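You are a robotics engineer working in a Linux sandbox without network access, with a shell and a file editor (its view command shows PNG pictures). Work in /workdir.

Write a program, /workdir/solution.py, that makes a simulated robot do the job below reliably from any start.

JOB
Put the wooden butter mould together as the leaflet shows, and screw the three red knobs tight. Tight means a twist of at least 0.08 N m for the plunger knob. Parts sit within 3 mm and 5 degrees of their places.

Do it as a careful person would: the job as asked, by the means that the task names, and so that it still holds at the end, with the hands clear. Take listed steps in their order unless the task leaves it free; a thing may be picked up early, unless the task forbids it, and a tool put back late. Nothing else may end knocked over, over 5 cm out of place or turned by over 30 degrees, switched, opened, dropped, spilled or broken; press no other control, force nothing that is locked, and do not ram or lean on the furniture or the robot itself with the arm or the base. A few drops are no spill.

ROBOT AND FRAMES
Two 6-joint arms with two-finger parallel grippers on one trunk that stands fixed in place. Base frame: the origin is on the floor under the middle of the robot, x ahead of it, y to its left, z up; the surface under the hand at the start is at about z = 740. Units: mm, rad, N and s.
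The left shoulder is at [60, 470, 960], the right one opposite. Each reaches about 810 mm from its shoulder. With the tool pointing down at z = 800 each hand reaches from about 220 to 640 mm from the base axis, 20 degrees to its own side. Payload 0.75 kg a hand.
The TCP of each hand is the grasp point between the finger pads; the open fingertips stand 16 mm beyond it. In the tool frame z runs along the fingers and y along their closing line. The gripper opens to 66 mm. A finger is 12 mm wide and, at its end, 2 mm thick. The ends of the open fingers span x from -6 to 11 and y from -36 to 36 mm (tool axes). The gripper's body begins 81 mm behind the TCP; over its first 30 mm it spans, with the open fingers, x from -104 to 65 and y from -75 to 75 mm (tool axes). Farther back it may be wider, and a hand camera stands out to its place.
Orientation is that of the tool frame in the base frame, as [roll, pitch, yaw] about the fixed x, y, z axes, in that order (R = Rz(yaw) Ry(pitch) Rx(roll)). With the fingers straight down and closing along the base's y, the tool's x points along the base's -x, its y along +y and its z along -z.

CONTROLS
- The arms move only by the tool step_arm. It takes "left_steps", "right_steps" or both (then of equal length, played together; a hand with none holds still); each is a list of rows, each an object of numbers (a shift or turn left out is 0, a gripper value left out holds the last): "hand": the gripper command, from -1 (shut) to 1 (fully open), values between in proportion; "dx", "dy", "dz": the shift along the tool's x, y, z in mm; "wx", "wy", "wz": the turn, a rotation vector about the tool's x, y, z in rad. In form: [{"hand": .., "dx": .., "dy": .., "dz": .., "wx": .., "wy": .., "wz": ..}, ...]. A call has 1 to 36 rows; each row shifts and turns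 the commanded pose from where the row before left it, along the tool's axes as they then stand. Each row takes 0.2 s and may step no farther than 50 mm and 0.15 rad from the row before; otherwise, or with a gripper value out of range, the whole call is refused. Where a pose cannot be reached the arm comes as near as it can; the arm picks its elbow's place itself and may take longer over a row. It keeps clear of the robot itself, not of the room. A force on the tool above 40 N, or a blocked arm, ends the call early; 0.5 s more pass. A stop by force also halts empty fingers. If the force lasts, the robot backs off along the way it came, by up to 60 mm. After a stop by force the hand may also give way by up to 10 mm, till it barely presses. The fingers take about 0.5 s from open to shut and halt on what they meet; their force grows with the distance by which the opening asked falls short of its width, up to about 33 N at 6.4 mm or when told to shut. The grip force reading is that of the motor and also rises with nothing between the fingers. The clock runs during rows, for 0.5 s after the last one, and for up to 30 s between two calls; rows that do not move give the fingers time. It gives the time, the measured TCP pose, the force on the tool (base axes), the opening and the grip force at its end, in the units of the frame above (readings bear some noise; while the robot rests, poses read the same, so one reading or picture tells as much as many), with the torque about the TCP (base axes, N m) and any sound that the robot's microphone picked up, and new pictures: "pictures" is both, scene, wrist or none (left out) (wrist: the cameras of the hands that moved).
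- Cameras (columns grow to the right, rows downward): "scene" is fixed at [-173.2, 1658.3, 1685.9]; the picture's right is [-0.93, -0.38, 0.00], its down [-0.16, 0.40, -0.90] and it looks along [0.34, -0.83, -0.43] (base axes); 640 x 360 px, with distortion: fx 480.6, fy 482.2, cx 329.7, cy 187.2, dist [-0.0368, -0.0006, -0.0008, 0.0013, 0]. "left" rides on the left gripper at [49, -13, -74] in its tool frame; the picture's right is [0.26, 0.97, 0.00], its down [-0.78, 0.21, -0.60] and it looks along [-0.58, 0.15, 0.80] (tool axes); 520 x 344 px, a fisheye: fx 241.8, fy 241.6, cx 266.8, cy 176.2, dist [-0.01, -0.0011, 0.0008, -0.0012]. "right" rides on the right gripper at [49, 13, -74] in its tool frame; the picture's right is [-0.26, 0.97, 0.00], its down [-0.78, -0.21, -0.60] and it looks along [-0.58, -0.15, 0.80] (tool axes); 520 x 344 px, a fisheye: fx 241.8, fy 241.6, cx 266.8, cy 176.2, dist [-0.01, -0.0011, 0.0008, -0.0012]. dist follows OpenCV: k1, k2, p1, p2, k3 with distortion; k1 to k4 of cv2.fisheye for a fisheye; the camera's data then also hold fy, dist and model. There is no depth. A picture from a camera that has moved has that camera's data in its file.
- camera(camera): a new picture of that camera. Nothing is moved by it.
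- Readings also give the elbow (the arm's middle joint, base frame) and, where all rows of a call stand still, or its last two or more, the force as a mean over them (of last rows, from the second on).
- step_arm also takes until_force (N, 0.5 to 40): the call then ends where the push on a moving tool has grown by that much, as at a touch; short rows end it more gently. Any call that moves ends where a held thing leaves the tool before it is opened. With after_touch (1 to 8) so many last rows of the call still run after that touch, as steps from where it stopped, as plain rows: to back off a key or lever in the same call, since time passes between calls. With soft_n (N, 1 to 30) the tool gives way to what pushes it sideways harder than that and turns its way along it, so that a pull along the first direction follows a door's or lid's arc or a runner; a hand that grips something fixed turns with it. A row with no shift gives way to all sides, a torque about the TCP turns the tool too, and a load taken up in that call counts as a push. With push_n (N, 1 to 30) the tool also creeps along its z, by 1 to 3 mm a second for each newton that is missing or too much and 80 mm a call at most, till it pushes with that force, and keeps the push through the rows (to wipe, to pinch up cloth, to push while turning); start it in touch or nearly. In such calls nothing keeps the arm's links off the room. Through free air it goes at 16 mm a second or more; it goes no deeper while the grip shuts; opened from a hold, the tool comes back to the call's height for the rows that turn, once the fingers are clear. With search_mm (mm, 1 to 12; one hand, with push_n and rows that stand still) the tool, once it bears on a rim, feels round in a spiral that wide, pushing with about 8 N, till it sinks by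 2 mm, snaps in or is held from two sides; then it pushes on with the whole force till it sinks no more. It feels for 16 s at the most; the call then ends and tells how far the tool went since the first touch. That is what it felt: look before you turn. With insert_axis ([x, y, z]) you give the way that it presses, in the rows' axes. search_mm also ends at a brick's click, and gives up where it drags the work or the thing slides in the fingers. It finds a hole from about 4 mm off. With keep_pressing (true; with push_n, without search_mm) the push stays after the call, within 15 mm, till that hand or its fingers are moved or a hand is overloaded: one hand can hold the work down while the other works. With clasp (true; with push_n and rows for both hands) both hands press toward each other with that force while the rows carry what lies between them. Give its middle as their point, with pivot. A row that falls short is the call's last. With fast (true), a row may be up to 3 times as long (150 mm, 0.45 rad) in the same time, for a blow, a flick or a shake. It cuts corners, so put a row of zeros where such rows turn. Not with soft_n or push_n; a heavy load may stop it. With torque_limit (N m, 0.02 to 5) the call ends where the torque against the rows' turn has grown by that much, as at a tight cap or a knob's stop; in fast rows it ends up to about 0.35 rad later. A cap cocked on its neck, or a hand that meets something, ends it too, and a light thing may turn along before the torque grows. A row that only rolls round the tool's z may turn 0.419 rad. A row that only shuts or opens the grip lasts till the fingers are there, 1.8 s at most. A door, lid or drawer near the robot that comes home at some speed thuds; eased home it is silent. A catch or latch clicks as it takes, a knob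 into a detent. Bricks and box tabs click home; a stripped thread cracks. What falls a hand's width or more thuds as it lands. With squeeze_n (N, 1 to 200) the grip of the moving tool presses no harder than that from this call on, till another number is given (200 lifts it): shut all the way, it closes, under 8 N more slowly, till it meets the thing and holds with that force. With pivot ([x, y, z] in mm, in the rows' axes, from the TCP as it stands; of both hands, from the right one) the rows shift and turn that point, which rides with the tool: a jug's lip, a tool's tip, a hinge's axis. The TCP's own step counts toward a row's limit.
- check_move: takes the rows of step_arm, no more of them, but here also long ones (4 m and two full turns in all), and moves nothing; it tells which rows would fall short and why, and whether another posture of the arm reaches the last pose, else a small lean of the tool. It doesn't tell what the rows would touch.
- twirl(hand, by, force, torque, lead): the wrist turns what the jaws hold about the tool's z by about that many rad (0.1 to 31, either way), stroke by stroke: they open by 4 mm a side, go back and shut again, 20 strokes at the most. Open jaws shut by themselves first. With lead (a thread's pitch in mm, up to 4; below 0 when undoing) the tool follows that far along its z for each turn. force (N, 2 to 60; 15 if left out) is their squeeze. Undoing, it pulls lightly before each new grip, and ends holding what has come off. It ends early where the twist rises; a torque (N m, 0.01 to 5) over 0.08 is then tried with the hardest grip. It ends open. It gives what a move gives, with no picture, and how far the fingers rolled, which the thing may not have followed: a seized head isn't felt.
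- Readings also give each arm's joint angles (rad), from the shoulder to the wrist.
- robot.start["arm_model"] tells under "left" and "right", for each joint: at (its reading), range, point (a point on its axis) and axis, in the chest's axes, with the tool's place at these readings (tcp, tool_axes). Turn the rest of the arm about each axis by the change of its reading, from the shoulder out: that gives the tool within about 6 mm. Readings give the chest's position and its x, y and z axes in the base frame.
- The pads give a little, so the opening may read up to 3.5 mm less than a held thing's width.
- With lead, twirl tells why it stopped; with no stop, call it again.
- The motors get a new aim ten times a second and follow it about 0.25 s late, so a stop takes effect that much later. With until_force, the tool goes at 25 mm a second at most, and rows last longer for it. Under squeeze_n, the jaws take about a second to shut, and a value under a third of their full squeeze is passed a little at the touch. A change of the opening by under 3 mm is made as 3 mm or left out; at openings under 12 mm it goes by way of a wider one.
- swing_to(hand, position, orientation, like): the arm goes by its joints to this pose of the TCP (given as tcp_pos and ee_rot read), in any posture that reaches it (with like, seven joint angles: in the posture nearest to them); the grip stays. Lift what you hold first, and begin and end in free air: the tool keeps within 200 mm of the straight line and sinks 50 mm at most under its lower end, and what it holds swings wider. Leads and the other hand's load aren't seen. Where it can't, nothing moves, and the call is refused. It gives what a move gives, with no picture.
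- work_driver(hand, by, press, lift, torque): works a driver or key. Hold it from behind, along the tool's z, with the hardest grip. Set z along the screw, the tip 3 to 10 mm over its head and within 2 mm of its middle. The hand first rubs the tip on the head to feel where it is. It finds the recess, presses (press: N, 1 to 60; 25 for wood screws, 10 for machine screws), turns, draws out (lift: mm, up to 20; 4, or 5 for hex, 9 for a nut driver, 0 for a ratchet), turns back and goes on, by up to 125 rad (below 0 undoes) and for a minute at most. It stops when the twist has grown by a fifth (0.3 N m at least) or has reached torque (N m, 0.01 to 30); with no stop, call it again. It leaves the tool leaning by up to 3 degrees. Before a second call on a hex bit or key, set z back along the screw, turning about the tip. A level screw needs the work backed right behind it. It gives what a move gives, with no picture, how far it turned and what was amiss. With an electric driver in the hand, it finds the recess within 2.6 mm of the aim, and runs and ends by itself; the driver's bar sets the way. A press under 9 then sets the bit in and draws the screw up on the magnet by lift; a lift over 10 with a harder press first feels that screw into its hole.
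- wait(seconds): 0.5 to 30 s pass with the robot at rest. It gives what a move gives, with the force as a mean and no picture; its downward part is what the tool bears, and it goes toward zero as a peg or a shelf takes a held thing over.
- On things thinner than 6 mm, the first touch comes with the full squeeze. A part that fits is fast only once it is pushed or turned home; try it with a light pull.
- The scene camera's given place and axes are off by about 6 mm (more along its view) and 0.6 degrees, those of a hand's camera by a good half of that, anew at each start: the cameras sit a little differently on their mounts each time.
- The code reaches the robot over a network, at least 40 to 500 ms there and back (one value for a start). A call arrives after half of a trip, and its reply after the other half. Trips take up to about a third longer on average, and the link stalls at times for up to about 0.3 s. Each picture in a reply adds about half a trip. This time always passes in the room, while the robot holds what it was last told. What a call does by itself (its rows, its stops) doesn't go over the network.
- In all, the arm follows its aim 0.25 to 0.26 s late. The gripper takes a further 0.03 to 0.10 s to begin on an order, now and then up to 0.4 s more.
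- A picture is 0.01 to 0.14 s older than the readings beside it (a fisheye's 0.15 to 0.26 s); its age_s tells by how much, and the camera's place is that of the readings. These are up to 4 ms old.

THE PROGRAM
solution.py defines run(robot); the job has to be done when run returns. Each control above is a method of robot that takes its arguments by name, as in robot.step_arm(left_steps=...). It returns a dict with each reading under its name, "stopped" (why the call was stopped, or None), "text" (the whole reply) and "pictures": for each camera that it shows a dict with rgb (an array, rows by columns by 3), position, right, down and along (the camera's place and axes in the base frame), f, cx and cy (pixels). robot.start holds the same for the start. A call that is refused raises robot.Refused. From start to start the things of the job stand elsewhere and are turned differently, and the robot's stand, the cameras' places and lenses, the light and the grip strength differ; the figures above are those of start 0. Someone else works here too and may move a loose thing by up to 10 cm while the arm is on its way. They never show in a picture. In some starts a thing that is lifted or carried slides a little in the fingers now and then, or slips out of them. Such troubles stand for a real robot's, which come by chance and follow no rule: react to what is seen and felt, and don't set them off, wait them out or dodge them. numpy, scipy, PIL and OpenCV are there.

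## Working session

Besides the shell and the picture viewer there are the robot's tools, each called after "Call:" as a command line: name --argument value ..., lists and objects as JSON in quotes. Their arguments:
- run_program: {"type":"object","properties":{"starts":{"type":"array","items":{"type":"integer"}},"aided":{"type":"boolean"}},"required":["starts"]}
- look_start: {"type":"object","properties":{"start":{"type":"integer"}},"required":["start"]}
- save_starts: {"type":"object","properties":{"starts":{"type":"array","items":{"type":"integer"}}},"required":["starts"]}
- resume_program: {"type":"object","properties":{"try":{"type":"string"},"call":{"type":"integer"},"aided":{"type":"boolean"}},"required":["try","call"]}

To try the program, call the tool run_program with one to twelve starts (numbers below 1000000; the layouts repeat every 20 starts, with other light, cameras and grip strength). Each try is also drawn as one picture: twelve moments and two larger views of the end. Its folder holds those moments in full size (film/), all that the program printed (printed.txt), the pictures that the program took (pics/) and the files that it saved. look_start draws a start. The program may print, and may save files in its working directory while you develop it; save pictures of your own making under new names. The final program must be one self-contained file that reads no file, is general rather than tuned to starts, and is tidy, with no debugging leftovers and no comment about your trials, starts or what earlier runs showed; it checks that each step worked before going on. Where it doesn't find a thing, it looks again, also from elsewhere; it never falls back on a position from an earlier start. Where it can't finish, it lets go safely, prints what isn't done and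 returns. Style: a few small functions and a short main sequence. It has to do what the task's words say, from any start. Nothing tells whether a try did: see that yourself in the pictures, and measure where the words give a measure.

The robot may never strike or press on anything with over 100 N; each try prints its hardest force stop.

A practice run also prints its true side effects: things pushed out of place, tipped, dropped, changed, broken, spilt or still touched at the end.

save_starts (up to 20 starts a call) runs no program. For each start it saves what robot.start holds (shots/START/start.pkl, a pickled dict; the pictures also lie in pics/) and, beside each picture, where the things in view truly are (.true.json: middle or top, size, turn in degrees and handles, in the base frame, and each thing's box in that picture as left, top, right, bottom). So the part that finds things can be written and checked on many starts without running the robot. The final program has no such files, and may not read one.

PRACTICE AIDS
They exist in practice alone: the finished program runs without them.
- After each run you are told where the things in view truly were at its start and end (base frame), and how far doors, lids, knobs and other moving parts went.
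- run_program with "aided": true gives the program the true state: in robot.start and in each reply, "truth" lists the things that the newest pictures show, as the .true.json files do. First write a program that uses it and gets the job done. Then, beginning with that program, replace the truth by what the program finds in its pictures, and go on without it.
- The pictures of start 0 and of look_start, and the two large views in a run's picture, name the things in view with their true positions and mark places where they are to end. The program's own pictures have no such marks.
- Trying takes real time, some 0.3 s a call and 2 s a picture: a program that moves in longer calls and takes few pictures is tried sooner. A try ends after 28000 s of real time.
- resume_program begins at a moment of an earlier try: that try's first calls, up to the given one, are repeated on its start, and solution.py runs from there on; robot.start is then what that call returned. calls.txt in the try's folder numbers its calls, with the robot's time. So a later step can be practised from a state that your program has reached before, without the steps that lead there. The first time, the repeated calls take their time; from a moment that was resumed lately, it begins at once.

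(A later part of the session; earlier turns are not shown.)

```bash
cd /workdir; cat src/p1_geometry.py src/p2_shapes.py src/p3_arm.py
```

```text
"""Put the wooden butter mould together and screw its three knobs tight.

The hand cameras find the parts by colour and measure them by fitting their edges. One Kalman
filter holds the parts' poses and the errors of both arms. The base is drawn to where both hands
reach it; then each part is looked at, taken, measured in the fingers, eased home and checked.
"""
from collections import namedtuple
from contextlib import suppress
from copy import deepcopy
from functools import cache, cached_property, partial
from itertools import product

import cv2
import numpy as np
from numpy.linalg import inv, norm
from scipy.ndimage import grey_erosion
from scipy.optimize import lsq_linear
from scipy.spatial import cKDTree
from scipy.spatial.transform import Rotation

TABLE = 740.0
X, Y, Z = np.eye(3)
RANDOM = np.random.default_rng(0)


class Mishap(Exception):
    """A move or a check went wrong; the step can be tried again."""


class Unfinished(Exception):
    """The job cannot be brought to its end."""


# ---------------------------------------------------------------------------------------------
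# Poses are 4 x 4 matrices; a step is a shift and a rotation vector. Most helpers take stacks.

def unit(vectors):
    return vectors / np.maximum(norm(vectors, axis=-1, keepdims=True), 1e-12)


def turn(axis, angle=1.0):
    vectors = np.multiply.outer(angle, axis)
    return Rotation.from_rotvec(vectors.reshape(-1, 3)).as_matrix().reshape(*vectors.shape, 3)


def pose(place=(0, 0, 0), rotation=np.eye(3)):
    result = np.zeros(np.broadcast_shapes(np.shape(place)[:-1], np.shape(rotation)[:-2]) + (4, 4))
    result[..., :3, :3], result[..., :3, 3], result[..., 3, 3] = rotation, place, 1
    return result


def at(x=0.0, y=0.0, z=0.0, yaw=0.0):
    return pose(np.stack(np.broadcast_arrays(x, y, z), -1), turn(Z, yaw))


def apply(frame, points):
    return points @ np.swapaxes(frame[..., :3, :3], -1, -2) + frame[..., None, :3, 3]


def moved(frame, step):
    """The frame shifted, and turned about its own origin, in the outer axes."""
    return pose(frame[..., :3, 3] + step[..., :3], turn(step[..., 3:]) @ frame[..., :3, :3])


def gap(start, end):
    """The step that moves start to end."""
    rotation = Rotation.from_matrix(end[..., :3, :3] @ np.swapaxes(start[..., :3, :3], -1, -2))
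    return np.concatenate([end[..., :3, 3] - start[..., :3, 3], rotation.as_rotvec()], -1)


def lever(centre, frame):
    """The matrix that makes a frame's own step of a step about centre."""
    result = np.eye(6)
    result[:3, 3:] = np.cross(np.eye(3), frame[:3, 3] - centre).T
    return result


def tilt(tool):
    """How far a tool leans from pointing straight down."""
    return np.arccos(np.clip(-tool[..., 2, 2], -1, 1))


def flat(shift, yaw):
    """The spread of a step on a level surface."""
    return np.array([shift, shift, 0, 0, 0, yaw])


def grid(*axes):
    return np.stack(np.meshgrid(*axes, indexing="ij"), -1).reshape(-1, len(axes)).astype(float)


# ---------------------------------------------------------------------------------------------
# The things, upright, with the origin in the middle of the underside. An edge is sampled as
# rows of (point, run to the next point, normal of one face, normal of the other face).

Shape = namedtuple("Shape", "colour edges boxes pinches symmetry rests", defaults=((), 2, ()))
Pinch = namedtuple("Pinch", "point axis width opening lifts tool_x", defaults=(True, 3))


def edge(start, end, normal, other, spacing=2.5):
    run = np.subtract(end, start)
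    count = max(1, round(norm(run) / spacing))
    return np.array([[start + run * (i + 0.5) / count, run / count, normal, other] for i in range(count)])


def prism(outline, low, high, floor=-Z):
    """The edges of an anticlockwise outline drawn up along z; a clockwise one is a hole."""
    corners = np.c_[outline, np.zeros(len(outline))]
    following = np.roll(corners, -1, 0)
    normals = np.cross(unit(following - corners), Z)
    return np.vstack([line for i, (a, b) in enumerate(zip(corners, following)) for line in (
        edge(a + high * Z, b + high * Z, normals[i], Z),
        edge(a + low * Z, b + low * Z, normals[i], floor),
        edge(a + low * Z, a + high * Z, normals[i], normals[i - 1]))])


def lathe(profile, count=40):
    """The edges of a body turned from a (radius, height) profile."""
    points = np.insert(np.array(profile, float), 1, 0, 1)
    normals = np.cross(Y, unit(np.diff(points, axis=0)))
    pitch, lines = 2 * np.pi / count, []
    for point, following, below, above in zip(points[1:], points[2:], normals, normals[1:]):
        lines.append([[point, Y * point[0] * pitch, below, above]])
        if above[0] > 0.1:
            lines.append(edge(point, following, turn(Z, pitch / 2) @ above, turn(Z, -pitch / 2) @ above))
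    return np.vstack([np.vstack(lines) @ turn(Z, pitch * i) for i in range(count)])


def oblong(half_x, half_y, x=0, y=0):
    return np.array([(-1, -1), (1, -1), (1, 1), (-1, 1)]) * (half_x, half_y) + (x, y)


def box(half_x, half_y, low, high, x=0, y=0):
    return [(x - half_x, y - half_y, low), (x + half_x, y + half_y, high)]


def pillar(radius, low, high):
    return [box(radius * np.cos(a), radius * np.sin(a), low, high) for a in (0.35, 0.785, 1.22)]


def slots(places, z, depth):
    """The outline of chamfered slots cut into a plate from the level z."""
    way = np.sign(depth)
    cut = [(-8.8, 0), (-6.8, 2), (-6.8, abs(depth)), (6.8, abs(depth)), (6.8, 2), (8.8, 0)]
    return [(x + way * across, z + way * into) for x in places for across, into in cut]


def plate(colour, outline, boxes, grip_height, tabs):
    """A plate is taken by its faces, or edgewise by one of its tabs, given by height and width."""
    pinches = [Pinch(grip_height * Z, Y, 12, 23)] + [Pinch(z * Z, X, width, width + 7) for z, width in tabs]
    return Shape(colour, prism(outline, -6, 6) @ turn(X, -np.pi / 2), boxes, pinches, 2, (np.pi / 2,))


def side_shape():
    outline = [(-115, 0), (115, 0), (115, 56), *slots((93, 31, -31, -93), 56, -28), (-115, 56)]
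    teeth = [box(24.2, 6, 0, 56, x) for x in (-62, 0, 62)] + [box(7.6, 6, 0, 56, x) for x in (-107.4, 107.4)]
    return plate("pale", outline, [box(115, 6, 0, 28), *teeth], 40, [(44, 48.4)])


def crosspiece_shape(colour, height, tenon=()):
    outline = [(-53, 0), *slots((-31, 31), 0, 22.5), (53, 0), (53, height), *tenon, (-53, height)]
    legs = [box(24.2, 6, 0, 30), box(7.6, 6, 0, 30, -45.4), box(7.6, 6, 0, 30, 45.4)]
    top = max(z for _, z in outline)
    tabs = [(9, 48.4), (74, 21.6)] if tenon else [(9, 48.4)]
    return plate(colour, outline, [box(53, 6, 22.5, height), box(10.8, 6, 30, top), *legs], 0.7 * top, tabs)


def yoke_shape():
    ring = turn(Z, np.arange(24) * np.pi / 12)[:, :2, 0] * 8.6
    holes = [ring + (x, 0) for x in (-62, 0, 62)] + [oblong(6.75, 11.75, x) for x in (-93, 93)]
    edges = np.vstack([prism(oblong(115, 22), 0, 11.8)] + [prism(hole[::-1], 0, 11.8) for hole in holes])
    boxes = [box(86.2, 22, 0, 11.8)] + [part for s in (1, -1) for part in (
        box(7.6, 22, 0, 11.8, 107.4 * s), box(115, 5.1, 0, 11.8, 0, 16.9 * s))]
    webs = [Pinch((x, y, 12), X, 15.2, 22, False) for x in (-107.4, 107.4) for y in (-6, -3, 0, 3, 6)]
    return Shape("russet", edges, boxes, [Pinch(6 * Z, Y, 44, 60), *webs])


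def plunger_shape():
    stem = lathe([(0, 15), (8, 15), (8, 76), (6, 79), (3.25, 79), (3.25, 89), (0, 89)])
    pinches = [Pinch(58 * Z, turn(Z, i * np.pi / 12) @ X, 16, 34) for i in range(12)]
    return Shape("pale", np.vstack([prism(oblong(24, 24), 0, 15), stem]),
                 [box(24, 24, 0, 15), *pillar(8, 0, 76), box(2.3, 2.3, 0, 89)], pinches, 4, (1.57, 1.84))


def knob_shape():
    edges = lathe([(0, 0), (12.1, 0), (15.7, 7.7), (15.7, 19.2), (11.1, 26), (0, 26)])
    pinches = [Pinch(11.5 * Z, turn(Z, i * np.pi / 12) @ X, 31.4, 48, tool_x=0) for i in range(12)]
    return Shape("red", edges, [*pillar(15.7, 7.7, 19.2), box(7.8, 7.8, 0, 26)], pinches, 12, (np.pi / 2, np.pi))


def base_shape():
    grooves = [prism(oblong(116.5, 7, 0, y)[::-1], 16, 23, Z) for y in (-31, 31)]
    rim = [part for s in (1, -1) for part in (box(140, 13.5, 0, 23, 0, 51.5 * s), box(11.7, 65, 0, 23, 128.3 * s))]
    ridge = [Pinch((x, 0, 24.5), Y, 48, 58, False) for x in (0, -35, 35, -70, 70)]
    return Shape("dark", np.vstack([prism(oblong(140, 65), 0, 23), *grooves]),
                 [box(140, 65, 0, 16), box(140, 24, 0, 23), *rim], ridge)


def rack_shape(half_x, half_y, rows):
    grooves = [prism(oblong(half_x - 11.5, 8.2, 0, y)[::-1], 8, 20, Z) for y in rows]
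    return Shape("any", np.vstack([prism(oblong(half_x, half_y), 0, 20), *grooves]), [box(half_x, half_y, 0, 20)])


RACKS = {"long rack": {-21: "side", 21: "side"},
         "short rack": {-66: "divider", -22: "divider", 22: "end", 66: "end"}}
TENON = [(10.8, 63), (10.8, 79), (8.8, 81), (-8.8, 81), (-10.8, 79), (-10.8, 63)]
SHAPES = {
    "base": base_shape(),
    "side": side_shape(),
    "divider": crosspiece_shape("pale", 49),
    "end": crosspiece_shape("russet", 63, TENON),
    "plunger": plunger_shape(),
    "yoke": yoke_shape(),
    "knob": knob_shape(),
    "long rack": rack_shape(130, 40, RACKS["long rack"]),
    "short rack": rack_shape(67, 85, RACKS["short rack"]),
    "leaflet": Shape(None, None, [box(60, 215, 0, 45 * (i + 1), 60 + 15 * i) for i in range(6)]),
    "trunk": Shape(None, None, [box(170, 700, 0, 100)]),
}

# Sections through a finger in the tool frame: z, x from and to, y from and to beyond the pad.
FINGER = np.array([(15, -1.5, 9, 0, 2), (-20, -13.7, 16, 3.5, 17.5), (-40, -21, 20, 5.5, 22),
                   (-52, -25, 30.5, 6.5, 23), (-60, -22, 31, 6.5, 23), (-80, -12, 19, 6.5, 23)])
PALM = np.vstack([grid(np.linspace(-104, 65, 14), np.linspace(-75, 75, 13), [-81]),
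                  grid([-104, -20, 65], np.linspace(-75, 75, 7), [-111, -140]),
                  grid([35, 65], np.linspace(-35, 35, 6), [-68])])


def finger_points(opening, side, levels):
    """The corners of one finger's sections at these levels of the tool's z."""
    sections = np.array([np.interp(levels, FINGER[::-1, 0], column[::-1]) for column in FINGER.T]).T
    return np.array([(x, side * (y + opening / 2), z) for z, *span in sections for x in span[:2] for y in span[2:]])


@cache
def hand_points(opening):
    levels = np.r_[15:0:-2.5, 0:-80:-8]
    return np.vstack([finger_points(opening, 1, levels), finger_points(opening, -1, levels), PALM])


def fingers_shape(opening):
    """The lines of the fingers that stand out in their own camera's picture."""
    lines = np.vstack([edge((-24.5, 6.4, -50), (-1.1, -0.1, 14.9), -Y, -Z, 1.5),
                       edge((-1.1, -0.1, 14.9), (8.8, -0.1, 14.9), -Y, Z, 0.7),
                       edge((8.8, 2.0, 14.9), (15.8, 17.1, -20), X, Y, 1.0)])
    lines[:, 0, 1] += opening / 2
    return Shape("black", np.vstack([lines, lines * (1, -1, 1)]), [])


# ---------------------------------------------------------------------------------------------
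# The arms

UPPER_ARM, ELBOW_SET = np.hypot(300, 59.55), np.arctan2(59.55, 300)
FOREARM, HAND, STRETCH = 300.0, 199.85, 597.0
STICKY = np.array([False, True, True, False, False, False])


def forward(joints):
    """The tool's pose, from the shoulder."""
    upper = turn(Z, joints[0]) @ turn(Y, joints[1])
    fore = upper @ turn(Y, joints[2])
    tool = fore @ turn(Z, joints[3]) @ turn(Y, joints[4]) @ turn(Z, joints[5])
    return pose((upper @ turn(Y, ELBOW_SET) * UPPER_ARM + fore * FOREARM + tool * HAND) @ Z, tool)


def inverse(tool):
    """The joint angles for tool poses given from the shoulder."""
    x, y, z = (tool[..., :3, 3] - tool[..., :3, 2] * HAND).T
    cosine = (x * x + y * y + z * z - UPPER_ARM ** 2 - FOREARM ** 2) / (2 * UPPER_ARM * FOREARM)
    bend, swing = np.arccos(np.clip(cosine, -1, 1)), np.arctan2(y, x)
    pitch = np.arctan2(np.hypot(x, y), z) - np.arctan2(FOREARM * np.sin(bend), UPPER_ARM + FOREARM * np.cos(bend))
    wrist = turn(Y, -pitch - bend) @ turn(Z, -swing) @ tool[..., :3, :3]
    return np.stack([swing, pitch - ELBOW_SET, bend + ELBOW_SET, np.arctan2(wrist[..., 1, 2], wrist[..., 0, 2]),
                     np.arccos(np.clip(wrist[..., 2, 2], -1, 1)), np.arctan2(wrist[..., 2, 1], -wrist[..., 2, 0])], -1)


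def lead_for(joints, heading):
    """What the joints have to be told beyond their goal to overcome weight and friction."""
    load = (np.sin(joints[1] + ELBOW_SET) + np.sin(joints[1] + joints[2])) / 2
    return (heading * (2, 10 + 12 * load, 7, 2, 3, 2) - (0, 25 * load, 4, 0, 0, 0)) / 1000


def tool_at(x, y, z, yaw=0.0, lean_x=0.0, lean_y=0.0):
    """A tool pointing down, turned by yaw and then leant about a level axis."""
    return pose((x, y, z), turn((lean_x, lean_y, 0)) @ turn(Z, yaw) @ turn(Y, np.pi))


class Arm:
    """One arm with its gripper and camera. Its poses are true ones, not the motors' readings."""

    # The errors: of the shoulder's pose, of each joint, of the camera's mount, and passing play.
    SPREAD = np.r_[3, 3, 6, [0.008] * 3, [0.025] * 6, [3.5] * 3, [0.005] * 3, [0.4] * 3, [0.0025] * 3]

    def __init__(self, robot, name, side):
        self.robot, self.name, self.side = robot, name, side
        self.shoulder = at(60, 470 * side, 960)
        self.errors = np.zeros(len(self.SPREAD))
        self.note(robot.start)
        self.lose_aim()
        picture = robot.start["pictures"][name]
        axes = Rotation.from_matrix(np.transpose([picture[key] for key in ("right", "down", "along")]))
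        self.mount = inv(self.reading) @ pose(picture["position"], axes.as_matrix())

    def note(self, reply):
        self.joints = np.delete(reply[self.name + "_joint angles"], 2) * (-self.side, 1, 1, -self.side, 1, -self.side)
        self.reading = self.shoulder @ forward(self.joints)
        self.opening, self.bearing = reply[self.name + "_opening"], reply[self.name + "_ft_force"][2]
        return reply

    def correct(self, step):
        self.errors = self.errors + step

    def tool_for(self, joints, errors):
        return moved(moved(self.shoulder, errors[:6]) @ forward(joints + errors[6:12]), errors[18:])

    def camera_for(self, joints, errors):
        return self.tool_for(joints, errors) @ moved(self.mount, errors[12:18])

    def joints_for(self, tool):
        shoulder = moved(self.shoulder, self.errors[:6])
        return inverse(inv(shoulder) @ moved(tool, -self.errors[18:])) - self.errors[6:12]

    @property
    def tool(self):
        return self.tool_for(self.joints, self.errors)

    def wrist(self, tool):
        return tool[..., :3, 3] - tool[..., :3, 2] * HAND - self.shoulder[:3, 3] - self.errors[:3]

    def line_to(self, place):
        """The direction from the shoulder to a place."""
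        x, y = place[:2, 3] - self.shoulder[:2, 3]
        return np.arctan2(y, x)

    def reaches(self, tools, spare=1.0):
        """Whether the poses keep off the joints' limits and off a straight elbow or wrist."""
        _, shoulder, elbow, twist, bend, roll = self.joints_for(tools).T
        return ((norm(self.wrist(tools), axis=-1) < STRETCH + 0.1 - 6 * spare) & (shoulder < 1.72) & (elbow < 2.65)
                & (abs(twist) < 1.9 - 0.2 * spare) & (bend > 0.2 + 0.1 * spare) & (bend < 2.1 - 0.1 * spare)
                & (abs(roll) < 2.98 - 0.25 * spare))

    def stance(self, tool):
        """The arguments of tool_at for this pose, with the yaw that the wrist's roll allows."""
        lean = unit(np.cross(-Z, tool[:3, 2])) * tilt(tool)
        ahead, wrist = -turn(-lean) @ tool[:3, 0], self.wrist(tool)
        yaw = np.unwrap([np.arctan2(wrist[1], wrist[0]), np.arctan2(ahead[1], ahead[0])])[1]
        return np.r_[tool[:3, 3], yaw, lean[:2]]

    def drawn_in(self, tool):
        """The pose, brought toward the shoulder as far as the arm's length asks."""
        x, y, z = self.wrist(tool)
        excess = max(0, 1 - np.sqrt(STRETCH ** 2 - z * z) / np.hypot(x, y))
        return at(-x * excess, -y * excess) @ tool

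    def path(self, corners, stride=32):
        """Poses one row apart, from the first corner through the others."""
        stances, poses = [self.stance(corner) for corner in corners], []
        for start, end in zip(stances, stances[1:]):
            change = end - start
            count = int(max(norm(change[:3]) / stride, (abs(change[3]) + norm(change[4:])) / 0.11)) + 1
            poses += [self.drawn_in(tool_at(*(start + change * (i + 1) / count))) for i in range(count)]
        return np.array(poses)

    def call(self, control, **arguments):
        try:
            return self.note(getattr(self.robot, control)(**arguments))
        except self.robot.Refused as refusal:
            self.lose_aim()
            raise Mishap(f"the {self.name} arm refused a move") from refusal

    def lose_aim(self):
        self.aim, self.aim_known, self.heading = self.reading, False, np.zeros(6)

    def send(self, rows, **options):
        for first in range(0, len(rows), 36):
            reply = self.call("step_arm", **{self.name + "_steps": rows[first:first + 36]}, **options)
            if reason := reply["stopped"] or "out of reach" in reply["text"] and "out of reach":
                self.lose_aim()
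                if "torque grew" not in reason:
                    raise Mishap(f"the {self.name} arm stopped ({reason})")
        return reply

    def drive(self, aims):
        """Give the joints these aims, one after the other."""
        rows = []
        for joints in aims:
            step = gap(self.aim, self.shoulder @ forward(joints))
            count = int(max(norm(step[:3]) / 48, norm(step[3:]) / 0.145)) + 1
            for _ in range(count):
                own = (step / count).reshape(2, 3) @ self.aim[:3, :3]
                rows.append(dict(zip(("dx", "dy", "dz", "wx", "wy", "wz"), own.ravel().tolist())))
                self.aim = moved(self.aim, step / count)
        self.send(rows)

    def follow(self, poses):
        """Go through the poses, taking up the shoulder's friction wherever it has to turn back."""
        postures, aims = [self.joints, *self.joints_for(poses)], []
        for last, joints in zip(postures, postures[1:]):
            before, self.heading = self.heading, np.where(abs(joints - last) > 0.002, np.sign(joints - last), self.heading)
            if self.heading[1] != before[1]:
                aims.append(last + lead_for(last, self.heading))
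            aims.append(joints + lead_for(joints, self.heading))
        self.drive(aims)

    def creep(self, tip, step, way):
        """Move a frame on the tool by a short step. Shoulder and elbow only turn as they would along the way."""
        heading = np.sign(self.joints_for(at(*way) @ self.tool) - self.joints)
        kept = inverse(inv(self.shoulder) @ self.aim) - self.joints
        lead = np.where(STICKY & (heading != self.heading), lead_for(self.joints, heading), kept)
        nudged = np.array([self.tool_for(self.joints + nudge, self.errors) for nudge in 1e-6 * np.eye(6)])
        weights = np.diag([1, 1, 1, 60, 60, 60.0])
        weights[:3, :3] -= 0.6 * np.outer(way, way)
        bounds = [np.where(STICKY & (heading == -sign), 0, sign) for sign in (-1, 1)]
        change = lsq_linear(weights @ gap(self.tool @ tip, nudged @ tip).T / 1e-6, weights @ step, bounds, "bvls").x
        self.heading = heading
        self.drive([self.joints + lead + change])

    def rise(self, height):
        self.follow(self.path([self.tool, at(z=height) @ self.tool], 14))

    def renew_aim(self):
        """In free air, give the motors a known aim where a stop has left it uncertain."""
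        if not self.aim_known:
            self.aim = self.shoulder @ forward(self.joints + lead_for(self.joints, self.heading))
            angles = Rotation.from_matrix(self.aim[:3, :3]).as_euler("xyz")
            self.call("swing_to", hand=self.name, position=self.aim[:3, 3].tolist(), orientation=angles.tolist())
            self.aim_known = True

    def open_to(self, opening):
        self.send([{"hand": opening / 33 - 1}, {"dz": 0.0}])

    def shut_on(self, width, squeeze=200):
        """Shut the fingers. Tells whether they met a thing of this width."""
        self.send([{"hand": -1.0}, {"dz": 0.0}], squeeze_n=squeeze)
        return -4.5 < self.opening - width < 2.5

    def roll(self, angle, **options):
        """Roll the wrist to this angle. Tells whether a rising twist stopped it."""
        change = angle - self.joints[5]
        count = int(abs(change) / 0.3) + 1
        self.aim = self.aim @ at(yaw=change)
        return bool(self.send([{"wz": float(change / count)}] * count, **options)["stopped"])

    def twist(self):
        """The torque about the vertical, as a mean of several readings."""
        return np.mean([self.send([{"dz": 0.0}])[self.name + "_ft_torque"][2] for _ in range(6)])

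    def picture(self):
        return self.send([{"dz": 0.0}], pictures="wrist")["pictures"][self.name]
```

```bash
cd /workdir; cat src/p4_vision.py src/p5_scene.py
```

```text
# ---------------------------------------------------------------------------------------------
# Pictures

class View:
    """A picture from a hand's camera, with the posture in which it was taken."""

    def __init__(self, arm, picture, mask_fingers=True):
        self.arm, self.joints, self.lens = arm, arm.joints, picture
        self.image = cv2.GaussianBlur(np.asarray(picture["rgb"], np.float32), (0, 0), 0.6)
        self.logs = np.log(cv2.GaussianBlur(self.image, (0, 0), 1) + 6)
        rows, columns = np.indices(self.image.shape[:2])
        blind = np.uint8(np.hypot(columns - picture["cx"], rows - picture["cy"]) > 255)
        blind[[0, -1]] = blind[:, [0, -1]] = 1
        for side, z in product((1, -1), range(15, -80, -5)) if mask_fingers else ():
            self.paint(blind, apply(arm.tool, finger_points(arm.opening, side, (z, z - 5))))
        self.free = cv2.dilate(blind, np.ones((9, 9))) == 0
        self.colours = {}

    @property
    def camera(self):
        return self.arm.camera_for(self.joints, self.arm.errors)

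    def project(self, points):
        """The pixels of points given in the camera's frame."""
        radius = np.maximum(np.hypot(points[..., 0], points[..., 1]), 1e-9)
        angle = np.arctan2(radius, points[..., 2])
        scale = angle * np.polyval([*self.lens["dist"][::-1], 1], np.minimum(angle, 1.5) ** 2) / radius
        return points[..., :2] * scale[..., None] * (self.lens["f"], self.lens["fy"]) + (self.lens["cx"], self.lens["cy"])

    def pixels(self, points):
        return self.project(apply(inv(self.camera), points))

    def index(self, pixels):
        column, row = np.moveaxis(np.rint(pixels).astype(int), -1, 0)
        return np.clip(row, 0, self.free.shape[0] - 1), np.clip(column, 0, self.free.shape[1] - 1)

    def paint(self, mask, points):
        cv2.fillConvexPoly(mask, cv2.convexHull(np.rint(self.pixels(points)).astype(np.int32)), 1)

    def table_samples(self):
        where = self.index(self.pixels(grid(range(240, 700, 12), range(-480, 600, 12), [TABLE])))
        return self.logs[where][self.free[where]]

    def sort_colours(self, table):
        """Mark each material by its hue beside the table's, in a way that shade hardly changes."""
        red, green, blue = np.moveaxis(self.logs - table, -1, 0)
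        yellow = green - blue
        hue = red - green - 0.55 * yellow
        self.colours = {"pale": (hue < -0.033) & (abs(yellow - 0.11) < 0.21), "dark": (hue > 0.045) & (hue < 0.19),
                        "russet": (hue > 0.19) & (hue < 0.52), "red": hue > 0.52,
                        "white": (yellow < -0.17) & (hue < 0.1) & (green > -0.2), "any": self.free}
        return self

    @cached_property
    def slopes(self):
        """How much of an edge, from 0 to 1, lies across each of eight directions near each pixel."""
        across, down = cv2.Sobel(self.logs, -1, 1, 0), cv2.Sobel(self.logs, -1, 0, 1)
        xx, xy, yy = [(a * b).sum(2) for a, b in ((across, across), (across, down), (down, down))]
        squares = [c * c * xx + 2 * c * s * xy + s * s * yy for c, s in turn(Z, np.arange(8) * np.pi / 8)[:, :2, 0].tolist()]
        return np.array([cv2.GaussianBlur(np.sqrt(np.clip(square, 0, 1)), (0, 0), 1.3) for square in squares])

    def lines(self, frame, edges):
        """The pixel, normal and length in the picture of edge samples whose frame is given from the camera."""
        pixels = self.project(apply(frame, edges[:, 0]))
        run = self.project(apply(frame, edges[:, 0] + edges[:, 1])) - pixels
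        return pixels, unit(run)[:, ::-1] * (-1, 1), norm(run, axis=1)

    def crossings(self, pixels, normals, reach):
        """The offsets and strengths of the picture's edges along each normal."""
        offsets, along = np.arange(-reach - 1, reach + 1.1, 0.5), normals[:, None, ::-1] * (1, -1)
        spots = pixels[:, None] + offsets[:, None] * normals[:, None]
        profile = np.mean([cv2.remap(self.image, np.float32(spots + shift * along), None, cv2.INTER_CUBIC,
                                     borderMode=cv2.BORDER_REPLICATE) for shift in (-1.2, 0, 1.2)], 0)
        slope = norm(profile[:, 4:] - profile[:, :-4], axis=2)
        before, here, after = slope[:, :-2], slope[:, 1:-1], slope[:, 2:]
        peak = (here > before) & (here >= after)
        contrast = (here / (norm(profile[:, 3:-3], axis=2) + 40)) ** 2
        return (offsets[3:-3] + peak * 0.25 * (before - after) / np.minimum(before - 2 * here + after, -1e-6),
                peak * contrast / (contrast + 0.07 ** 2))


def some(edges, count):
    """So many samples, spread evenly along the edges."""
    return edges[np.argsort(RANDOM.random(len(edges)) / norm(edges[:, 1], axis=1))[:count]]


def flesh(edges, depth=2.5):
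    """Points just inside a body, behind its edges."""
    return edges[:, 0] - depth * unit(edges[:, 2] + edges[:, 3])


def hidden(eye, points, things, margin=-0.35):
    """Which points have one of the things between them and the eye."""
    result = np.zeros(len(points), bool)
    for thing in things:
        start = apply(inv(thing.pose), points)
        way = unit(apply(inv(thing.pose), eye) - start) + 1e-9
        low, high = [(corner - start[:, None]) / way[:, None]
                     for corner in (thing.boxes[:, 0] - margin, thing.boxes[:, 1] + margin)]
        result |= (np.maximum(low, high).min(2) > np.maximum(np.minimum(low, high).max(2), 1)).any(1)
    return result


def visible_edges(view, thing, things):
    edges, eye = thing.shape.edges, view.camera[:3, 3]
    facing = np.einsum("nij,nj->ni", edges[:, 2:], apply(inv(thing.pose), eye) - edges[:, 0]) > 0
    sharp = (edges[:, 2] * edges[:, 3]).sum(1) < 0.6
    edges = edges[facing.any(1) & (sharp | ~facing.all(1))]
    edges = edges[view.free[view.index(view.pixels(apply(thing.pose, edges[:, 0])))]]
    return edges[~hidden(eye, apply(thing.pose, edges[:, 0]), things)]


def colour_samples(view, thing, things):
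    """Whether the picture has the thing's colour, at points where the thing should be in plain sight."""
    points = apply(thing.pose, flesh(some(visible_edges(view, thing, things), 300)))
    others = [other for other in things if other is not thing]
    where = view.index(view.pixels(points[~hidden(view.camera[:3, 3], points, others, 2)]))
    return view.colours[thing.shape.colour][where]


def evolve(score, poses, root, scales, move=moved):
    """The best pose that breeding finds; root turns unit noise into steps."""
    for scale in scales:
        best = poses[np.argsort(-score(poses))[:20]]
        poses = np.concatenate([best, move(np.repeat(best, 15, 0), scale * RANDOM.normal(size=(15 * len(best), 6)) @ root.T)])
    return poses[score(poses).argmax()]


def likeness(view, thing, edges):
    """A function that scores poses of a thing, given from the camera, by its edges and colour."""
    normals = view.lines(inv(view.camera) @ thing.pose, edges)[1]
    direction = np.rint(np.arctan2(normals[:, 1], normals[:, 0]) * 8 / np.pi).astype(int) % 8
    colour = np.where(view.free, view.colours[thing.shape.colour], 0.7)

    def score(poses):
        on, inside = [view.index(view.project(apply(poses, points))) for points in (edges[:, 0], flesh(edges))]
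        return (np.where(view.free[on], view.slopes[(direction, *on)], 0.25) + 0.5 * colour[inside]).sum(1)

    return score


def rough_fit(view, outer, edges, covariance):
    """Where, within the covariance, the first of the things in edges stands if all move as one."""
    first, total, root = next(iter(edges)), sum(map(len, edges.values())), np.linalg.cholesky(covariance)
    count = min(total, 100 + 30 * len(edges))
    parts = [(likeness(view, thing, some(seen, count * len(seen) // total)), inv(first.pose) @ thing.pose)
             for thing, seen in edges.items()]

    def score(poses):
        strain = ((gap(first.local, poses) @ inv(root).T) ** 2).sum(1)
        return sum(part(outer @ poses @ offset) for part, offset in parts) / count - 0.002 * strain

    return evolve(score, moved(first.local, 1.2 * RANDOM.normal(size=(800, 6)) @ root.T), root, (0.5, 0.3, 0.15, 0.08))


def lonely(pixels, normals):
    """Which edge samples have no parallel edge so near that the two would blur together."""
    pairs = cKDTree(pixels).query_pairs(4.0, output_type="ndarray")
    one, other = pairs.T
    apart = abs(((pixels[one] - pixels[other]) * normals[one]).sum(1))
    crowded = (abs((normals[one] * normals[other]).sum(1)) > 0.9) & (apart > 0.5) & (apart < 2.6)
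    return ~np.isin(np.arange(len(pixels)), pairs[crowded])


def fine_fit(view, outer, prior, start, edges, covariance):
    """Pull the edges onto the picture's. Gives the step from the prior, its information, the share matched and of how much."""
    step, stiffness = gap(prior, start), inv(covariance)
    for blur in (2.5, 1.5, 1.0, 0.8):
        pixels, normals, lengths = view.lines(outer @ moved(prior, step), edges)
        offsets, strengths = view.crossings(pixels, normals, round(2 * blur + 2))
        worth = np.minimum(lengths / 5, 1) * np.where(lonely(pixels, normals), 1, 0.1)
        nudged = view.project(apply(outer @ moved(prior, step + 1e-5 * np.eye(6)), edges[:, 0]))
        slope, first = ((nudged - pixels) * normals).sum(2).T / 1e-5, step
        for _ in range(5):
            misses = offsets - (slope @ (step - first))[:, None]
            pulls = strengths * np.exp(-0.5 * (misses / blur) ** 2)
            pull = pulls.sum(1) + 1e-9
            matched = worth * pull / (pull + 0.3)
            weighted = slope.T * matched / blur ** 2
            step = step + np.linalg.solve(weighted @ slope + stiffness, weighted @ ((pulls * misses).sum(1) / pull) - stiffness @ step)
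    return step, weighted @ slope, matched.sum() / worth.sum(), worth.sum()


# ---------------------------------------------------------------------------------------------
# What is known of the table

ASTRAY = np.array([4, 4, 4, 0.07, 0.07, 0.07])


class Thing:
    """A thing whose local pose is given from the hand that holds it, or else in the base frame."""

    def __init__(self, name, local, support=None, shape=None):
        self.name, self.local, self.support, self.hand = name, local, support, None
        self.shape = shape or SHAPES[name]
        self.boxes = np.array(self.shape.boxes, float).reshape(-1, 2, 3)
        self.extent = self.boxes[:, 1].max(0, initial=0)
        self.place, self.play = local, flat(1, 1 / 80)
        self.pinch, self.seat, self.lost = None, None, True

    @property
    def pose(self):
        return self.hand.tool @ self.local if self.hand else self.local

    def correct(self, step):
        self.local = moved(self.local, step)


class Scene:
    """A Kalman filter over the arms' errors and the things' poses."""

    FIT_NOISE = np.diag([0.12] * 3 + [0.0015] * 3) ** 2

    def __init__(self, robot):
        self.arms = [Arm(robot, "left", 1), Arm(robot, "right", -1)]
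        self.things, self.fixtures = [], [Thing("trunk", at(z=TABLE))]
        self.rows, self.covariance, self.table_colour = {}, np.zeros((0, 0)), {}
        self.working = self.arms[1]
        for arm in self.arms:
            self.enter(arm, arm.SPREAD)

    def enter(self, item, spread):
        self.rows[item] = len(self.covariance) + np.arange(len(spread))
        self.covariance = np.pad(self.covariance, (0, len(spread)))
        self.forget(self.rows[item], spread)

    def forget(self, rows, spread):
        self.covariance[rows] = self.covariance[:, rows] = 0
        self.covariance[rows, rows] = np.square(spread)

    def add(self, name, local, support=None):
        self.things.append(Thing(name, local, support))
        self.enter(self.things[-1], np.zeros(6))
        return self.things[-1]

    def named(self, *names):
        return [thing for thing in self.things if thing.name in names]

    def group(self, thing):
        """A thing and all that it bears."""
        return [thing] + [other for other in self.things if other.support is thing]

    def obstacles(self, *but):
        return [thing for thing in self.things + self.fixtures if thing not in but and not thing.hand]

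    def loosen(self, things, spread, centre=None):
        """Allow for the things having moved as one, turning about centre or about the first of them."""
        root = np.zeros((len(self.covariance), 6))
        for thing in things:
            root[self.rows[thing]] = lever(things[0].local[:3, 3] if centre is None else centre, thing.local) * spread
        self.covariance += root @ root.T

    def pin(self, thing, play):
        """Take a thing to be in its place on its support, but for some play."""
        thing.local = thing.support.local @ thing.place
        rows, source = self.rows[thing], self.rows[thing.support]
        link = lever(thing.support.local[:3, 3], thing.local)
        self.covariance[rows] = link @ self.covariance[source]
        self.covariance[:, rows] = self.covariance[:, source] @ link.T
        self.loosen([thing], play * thing.play)

    def remember(self):
        return deepcopy((self.covariance, [arm.errors for arm in self.arms], [thing.local for thing in self.things]))

    def recall(self, memory):
        self.covariance, errors, places = deepcopy(memory)
        for arm, error in zip(self.arms, errors):
            arm.errors = error
        for thing, place in zip(self.things, places):
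            thing.local = place

    def open_view(self, view):
        """The arm's play is new in each posture."""
        view.arm.errors[18:] = 0
        self.forget(self.rows[view.arm][18:], view.arm.SPREAD[18:])

    def sensitivity(self, view, thing):
        """The frame of the thing's local pose from the camera, and how the state shifts the thing as seen."""
        def outer(errors):
            return inv(moved(arm.mount, errors[12:18]) if thing.hand else arm.camera_for(view.joints, errors))

        arm, slope = view.arm, np.zeros((6, len(self.covariance)))
        nudged = np.array([outer(arm.errors + nudge) for nudge in 1e-6 * np.eye(len(arm.errors))])
        slope[:, self.rows[arm]] = gap(thing.local, inv(outer(arm.errors)) @ nudged @ thing.local).T / 1e-6
        slope[:, self.rows[thing]] = np.eye(6)
        return outer(arm.errors), slope

    def measure(self, view, thing):
        """Fit a thing in a view and learn from it. Gives how much bears it out: 0 if it is not there, None if out of sight."""
        if len(visible_edges(view, thing, self.things)) < 25:
            return None
        prior, (outer, slope) = thing.local, self.sensitivity(view, thing)
        before = slope @ self.covariance @ slope.T + self.FIT_NOISE
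        group = self.group(thing)
        start = rough_fit(view, outer, {part: visible_edges(view, part, self.things) for part in group}, before)
        put_group(group, start)
        edges = some(visible_edges(view, thing, self.things), 400)
        put_group(group, prior)
        if len(edges) < 25:
            return None
        step, information, matched, amount = fine_fit(view, outer, prior, start, edges, before)
        put_group(group, moved(prior, step))
        samples = colour_samples(view, thing, self.things)
        put_group(group, prior)
        coloured = (samples.sum() + 3) / (len(samples) + 5)
        if not credible(matched, coloured, step @ inv(before) @ step):
            return 0
        gain = self.covariance @ slope.T @ inv(before)
        self.covariance -= gain @ (before - inv(inv(before) + information)) @ gain.T
        self.covariance = (self.covariance + self.covariance.T) / 2
        for item, rows in self.rows.items():
            item.correct(gain[rows] @ step)
        return amount * (matched - 0.4) * coloured


def credible(matched, coloured, strain):
    return matched > 0.5 and coloured > 0.35 and strain < 40


def find_camera(scene, arm, picture):
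    """Learn how the camera sits on the hand from the outline of the fingers."""
    view = View(arm, {**picture, "rgb": np.maximum(picture["rgb"], 52)}, mask_fingers=False)
    view.colours["black"] = view.image[..., 0] < 75
    fingers = Thing("fingers", pose(), shape=fingers_shape(arm.opening))
    fingers.hand = arm
    scene.enter(fingers, np.zeros(6))
    return scene.measure(view, fingers)


def evidence(view, colour, known):
    """Per pixel: whether it shows the colour on no known thing, and whether it tells anything."""
    alike, unlike = np.zeros((2, *view.free.shape), np.uint8)
    for thing in known:
        for corners in thing.boxes if thing.shape.colour == colour or thing.extent[2] > 25 else ():
            points = grid(*np.linspace(*corners, 3).T)
            view.paint(alike if thing.shape.colour == colour else unlike, apply(thing.pose, points))
    alike, unlike = [cv2.dilate(mask, np.ones((5, 5))) > 0 for mask in (alike, unlike)]
    shown = view.colours[colour] & view.free & ~alike
    return np.dstack([shown, shown | view.free & ~alike & ~unlike])


def agreement(views, colour, known):
    """A function that tells how well the views agree that sets of points have this colour."""
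    maps = [evidence(view, colour, known) for view in views]

    def share(points):
        counts = sum(shown[view.index(view.pixels(points))].mean(-2) for view, shown in zip(views, maps))
        return counts[..., 0] / (counts[..., 1] + 0.7)

    return share


def table_points(*heights):
    return grid(range(190, 860, 7), range(-570, 680, 7), np.add(heights, TABLE))


def likely_spots(share, count, *heights):
    spots = table_points(*heights)
    odds = share(spots[:, None]) ** 6 + 1e-12
    return RANDOM.choice(spots, count, p=odds / odds.sum())


def search(views, group, known, rest=np.eye(4)):
    """The pose on the table at which a group of things, lying as rest says, explains its colours best."""
    parts = {}
    for thing in group:
        if thing.shape.colour != "any":
            points = flesh(some(thing.shape.edges, 20 + 40 // len(group)))
            parts.setdefault(thing.shape.colour, []).extend(apply(inv(group[0].pose) @ thing.pose, points))
    tests = [(agreement(views, colour, known), np.array(points)) for colour, points in parts.items()]
    share, body = tests[0][0], apply(rest, tests[0][1])
    height = np.percentile(body[:, 2], 30)
    x, y, _ = likely_spots(share, 1200, height).T
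    anchor = RANDOM.choice(body[np.argsort(abs(body[:, 2] - height))[:25]], 1200) * RANDOM.random((1200, 1))
    poses = at(x, y, TABLE, RANDOM.uniform(0, 2 * np.pi, 1200)) @ at(-anchor[:, 0], -anchor[:, 1]) @ rest
    return evolve(lambda poses: sum(share(apply(poses, points)) for share, points in tests),
                  poses, np.diag(flat(1, 1 / norm(body[:, :2], axis=1).max())), (18, 12, 7, 4, 2))


def search_anyhow(views, thing, known):
    """The likeliest poses, leaning or lying on anything, at which a thing just fills what shows of its colour."""
    share, edges = agreement(views, thing.shape.colour, known), some(thing.shape.edges, 100)
    inside, outside, half = flesh(edges, 2), flesh(edges, -3), thing.extent * (1, 1, 0.5)
    root = np.diag(np.r_[1, 1, 1, 1 / np.sqrt(half @ half - half ** 2)])

    def score(poses):
        points = apply(poses, inside)
        return share(points) - 0.6 * share(apply(poses, outside)) - 0.02 * np.maximum(0, TABLE - points[..., 2].min(-1))

    def move(poses, steps):
        return poses @ at(z=half[2]) @ moved(pose(), steps) @ at(z=-half[2])

    found = []
    for spots in likely_spots(share, (5, 2000), 6, 26, 45, 70, 105):
        poses = pose(spots, Rotation.from_quat(RANDOM.normal(size=(len(spots), 4))).as_matrix()) @ at(z=-half[2])
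        best = evolve(score, poses, root, np.geomspace(14, 3, 10), move)
        found += [evolve(score, move(best, np.r_[0, 0, 0, np.pi * flip])[None], root, np.geomspace(5, 0.7, 7), move)
                  for flip in (0 * X, X, Y)]
    return sorted(found, key=score, reverse=True)


def floats(thing, place, others):
    points = apply(place, thing.shape.edges[:, 0])
    return min(points[:, 2].min() - TABLE, clearance(points, others)) > 10


def put_group(group, place):
    change = place @ inv(group[0].local)
    for thing in group:
        thing.local = change @ thing.local


def confirm(scene, views, group, guesses):
    """Fit a group at the best of some guesses (pose, spread). Nothing is learnt if the views bear out none of them."""
    before = scene.remember()
    outcomes = [(0, before)]
    for place, spread in guesses:
        put_group(group, place)
        scene.loosen(group, spread)
        near, fits = [view for view in views if norm(place[:3, 3] - view.camera[:3, 3]) < 480], []
        for view in sorted(near, key=lambda view: -len(visible_edges(view, group[0], scene.obstacles(*group)))):
            scene.open_view(view)
            fits += [fit for thing in group if (fit := scene.measure(view, thing)) is not None]
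        if len(fits) >= 3 * fits.count(0) + 2:
            odds = (1 + 0.12 * place[2, 2]) * 0.97 ** np.count_nonzero(spread)
            outcomes.append((sum(fits) * odds, scene.remember()))
        scene.recall(before)
    scene.recall(max(outcomes, key=lambda outcome: outcome[0])[1])
    for thing in group:
        thing.lost &= len(outcomes) == 1
    return len(outcomes) > 1


def find_leaflet(scene, views):
    """The leaflet stands behind the nearest strip of the table that looks white from everywhere."""
    spots = table_points(3)
    white = spots[agreement(views, "white", [])(spots[:, None]) > 0.75]
    if len(white) > 50:
        front = np.percentile(white[:, 0], 3)
        middle = np.percentile(white[white[:, 0] < front + 30, 1], (2, 98)).mean()
        scene.fixtures.append(Thing("leaflet", at(front, middle, TABLE)))


def stock(scene):
    """Enter the things of the job, as groups that stand together, the larger of a colour first."""
    scene.add("base", pose())
    for name, plates in RACKS.items():
        rack = scene.add(name, pose())
        for y, kind in plates.items():
            scene.loosen([scene.add(kind, at(0, y, 8), rack)], flat(1, 0.01))
    for name in ["yoke"] + ["plunger"] * 3 + ["knob"] * 3:
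        scene.add(name, pose())
    return [scene.group(thing) for thing in scene.things if not thing.support]


def resting_poses(thing):
    """The ways in which a thing can lie on a level surface."""
    for angle in (0, *thing.shape.rests):
        tipped = pose(rotation=turn(X, angle))
        yield at(z=-apply(tipped, thing.shape.edges[:, 0])[:, 2].min()) @ tipped


def guesses(scene, views, group, anyhow=True):
    """Poses, with their spreads, at which a group may stand on the table or a single part may lie."""
    first, known = group[0], [thing for thing in scene.things if thing not in group and not thing.lost]
    anyhow, spread = anyhow and first.name not in ("base", *RACKS), flat(12, 12 / first.extent[0])
    found = [(search(views, group, known, rest), spread) for rest in (resting_poses(first) if anyhow else [pose()])]
    places = [first.pose, *search_anyhow(views, first, known)] if anyhow else []
    return found + [(place, ASTRAY) for place in places if not floats(first, place, known)][:8]


def identify(scene, views, thing):
    """Find a thing in the views, with all that it stands with. A plate may also have left its rack."""
    group = scene.group(thing.support or thing)
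    found = confirm(scene, views, group, guesses(scene, views, group))
    if not thing.support or thing.support.name not in RACKS:
        return found
    if found and confirm(scene, views, [thing], [(thing.pose, ASTRAY / 4)]):
        return True
    if found := confirm(scene, views, [thing], guesses(scene, views, [thing])):
        thing.support = None
    return found


def map_table(scene, views):
    """Find all things in the first views. Fitting them also calibrates the arms."""
    for arm in scene.arms:
        scene.table_colour[arm] = np.median(np.vstack([view.table_samples() for view in views if view.arm is arm]), 0)
    for view in views:
        view.sort_colours(scene.table_colour[view.arm])
    for group in stock(scene):
        found = guesses(scene, views, group, anyhow=False)
        put_group(group, found[0][0])
        confirm(scene, views, group, found)
    find_leaflet(scene, views)
```

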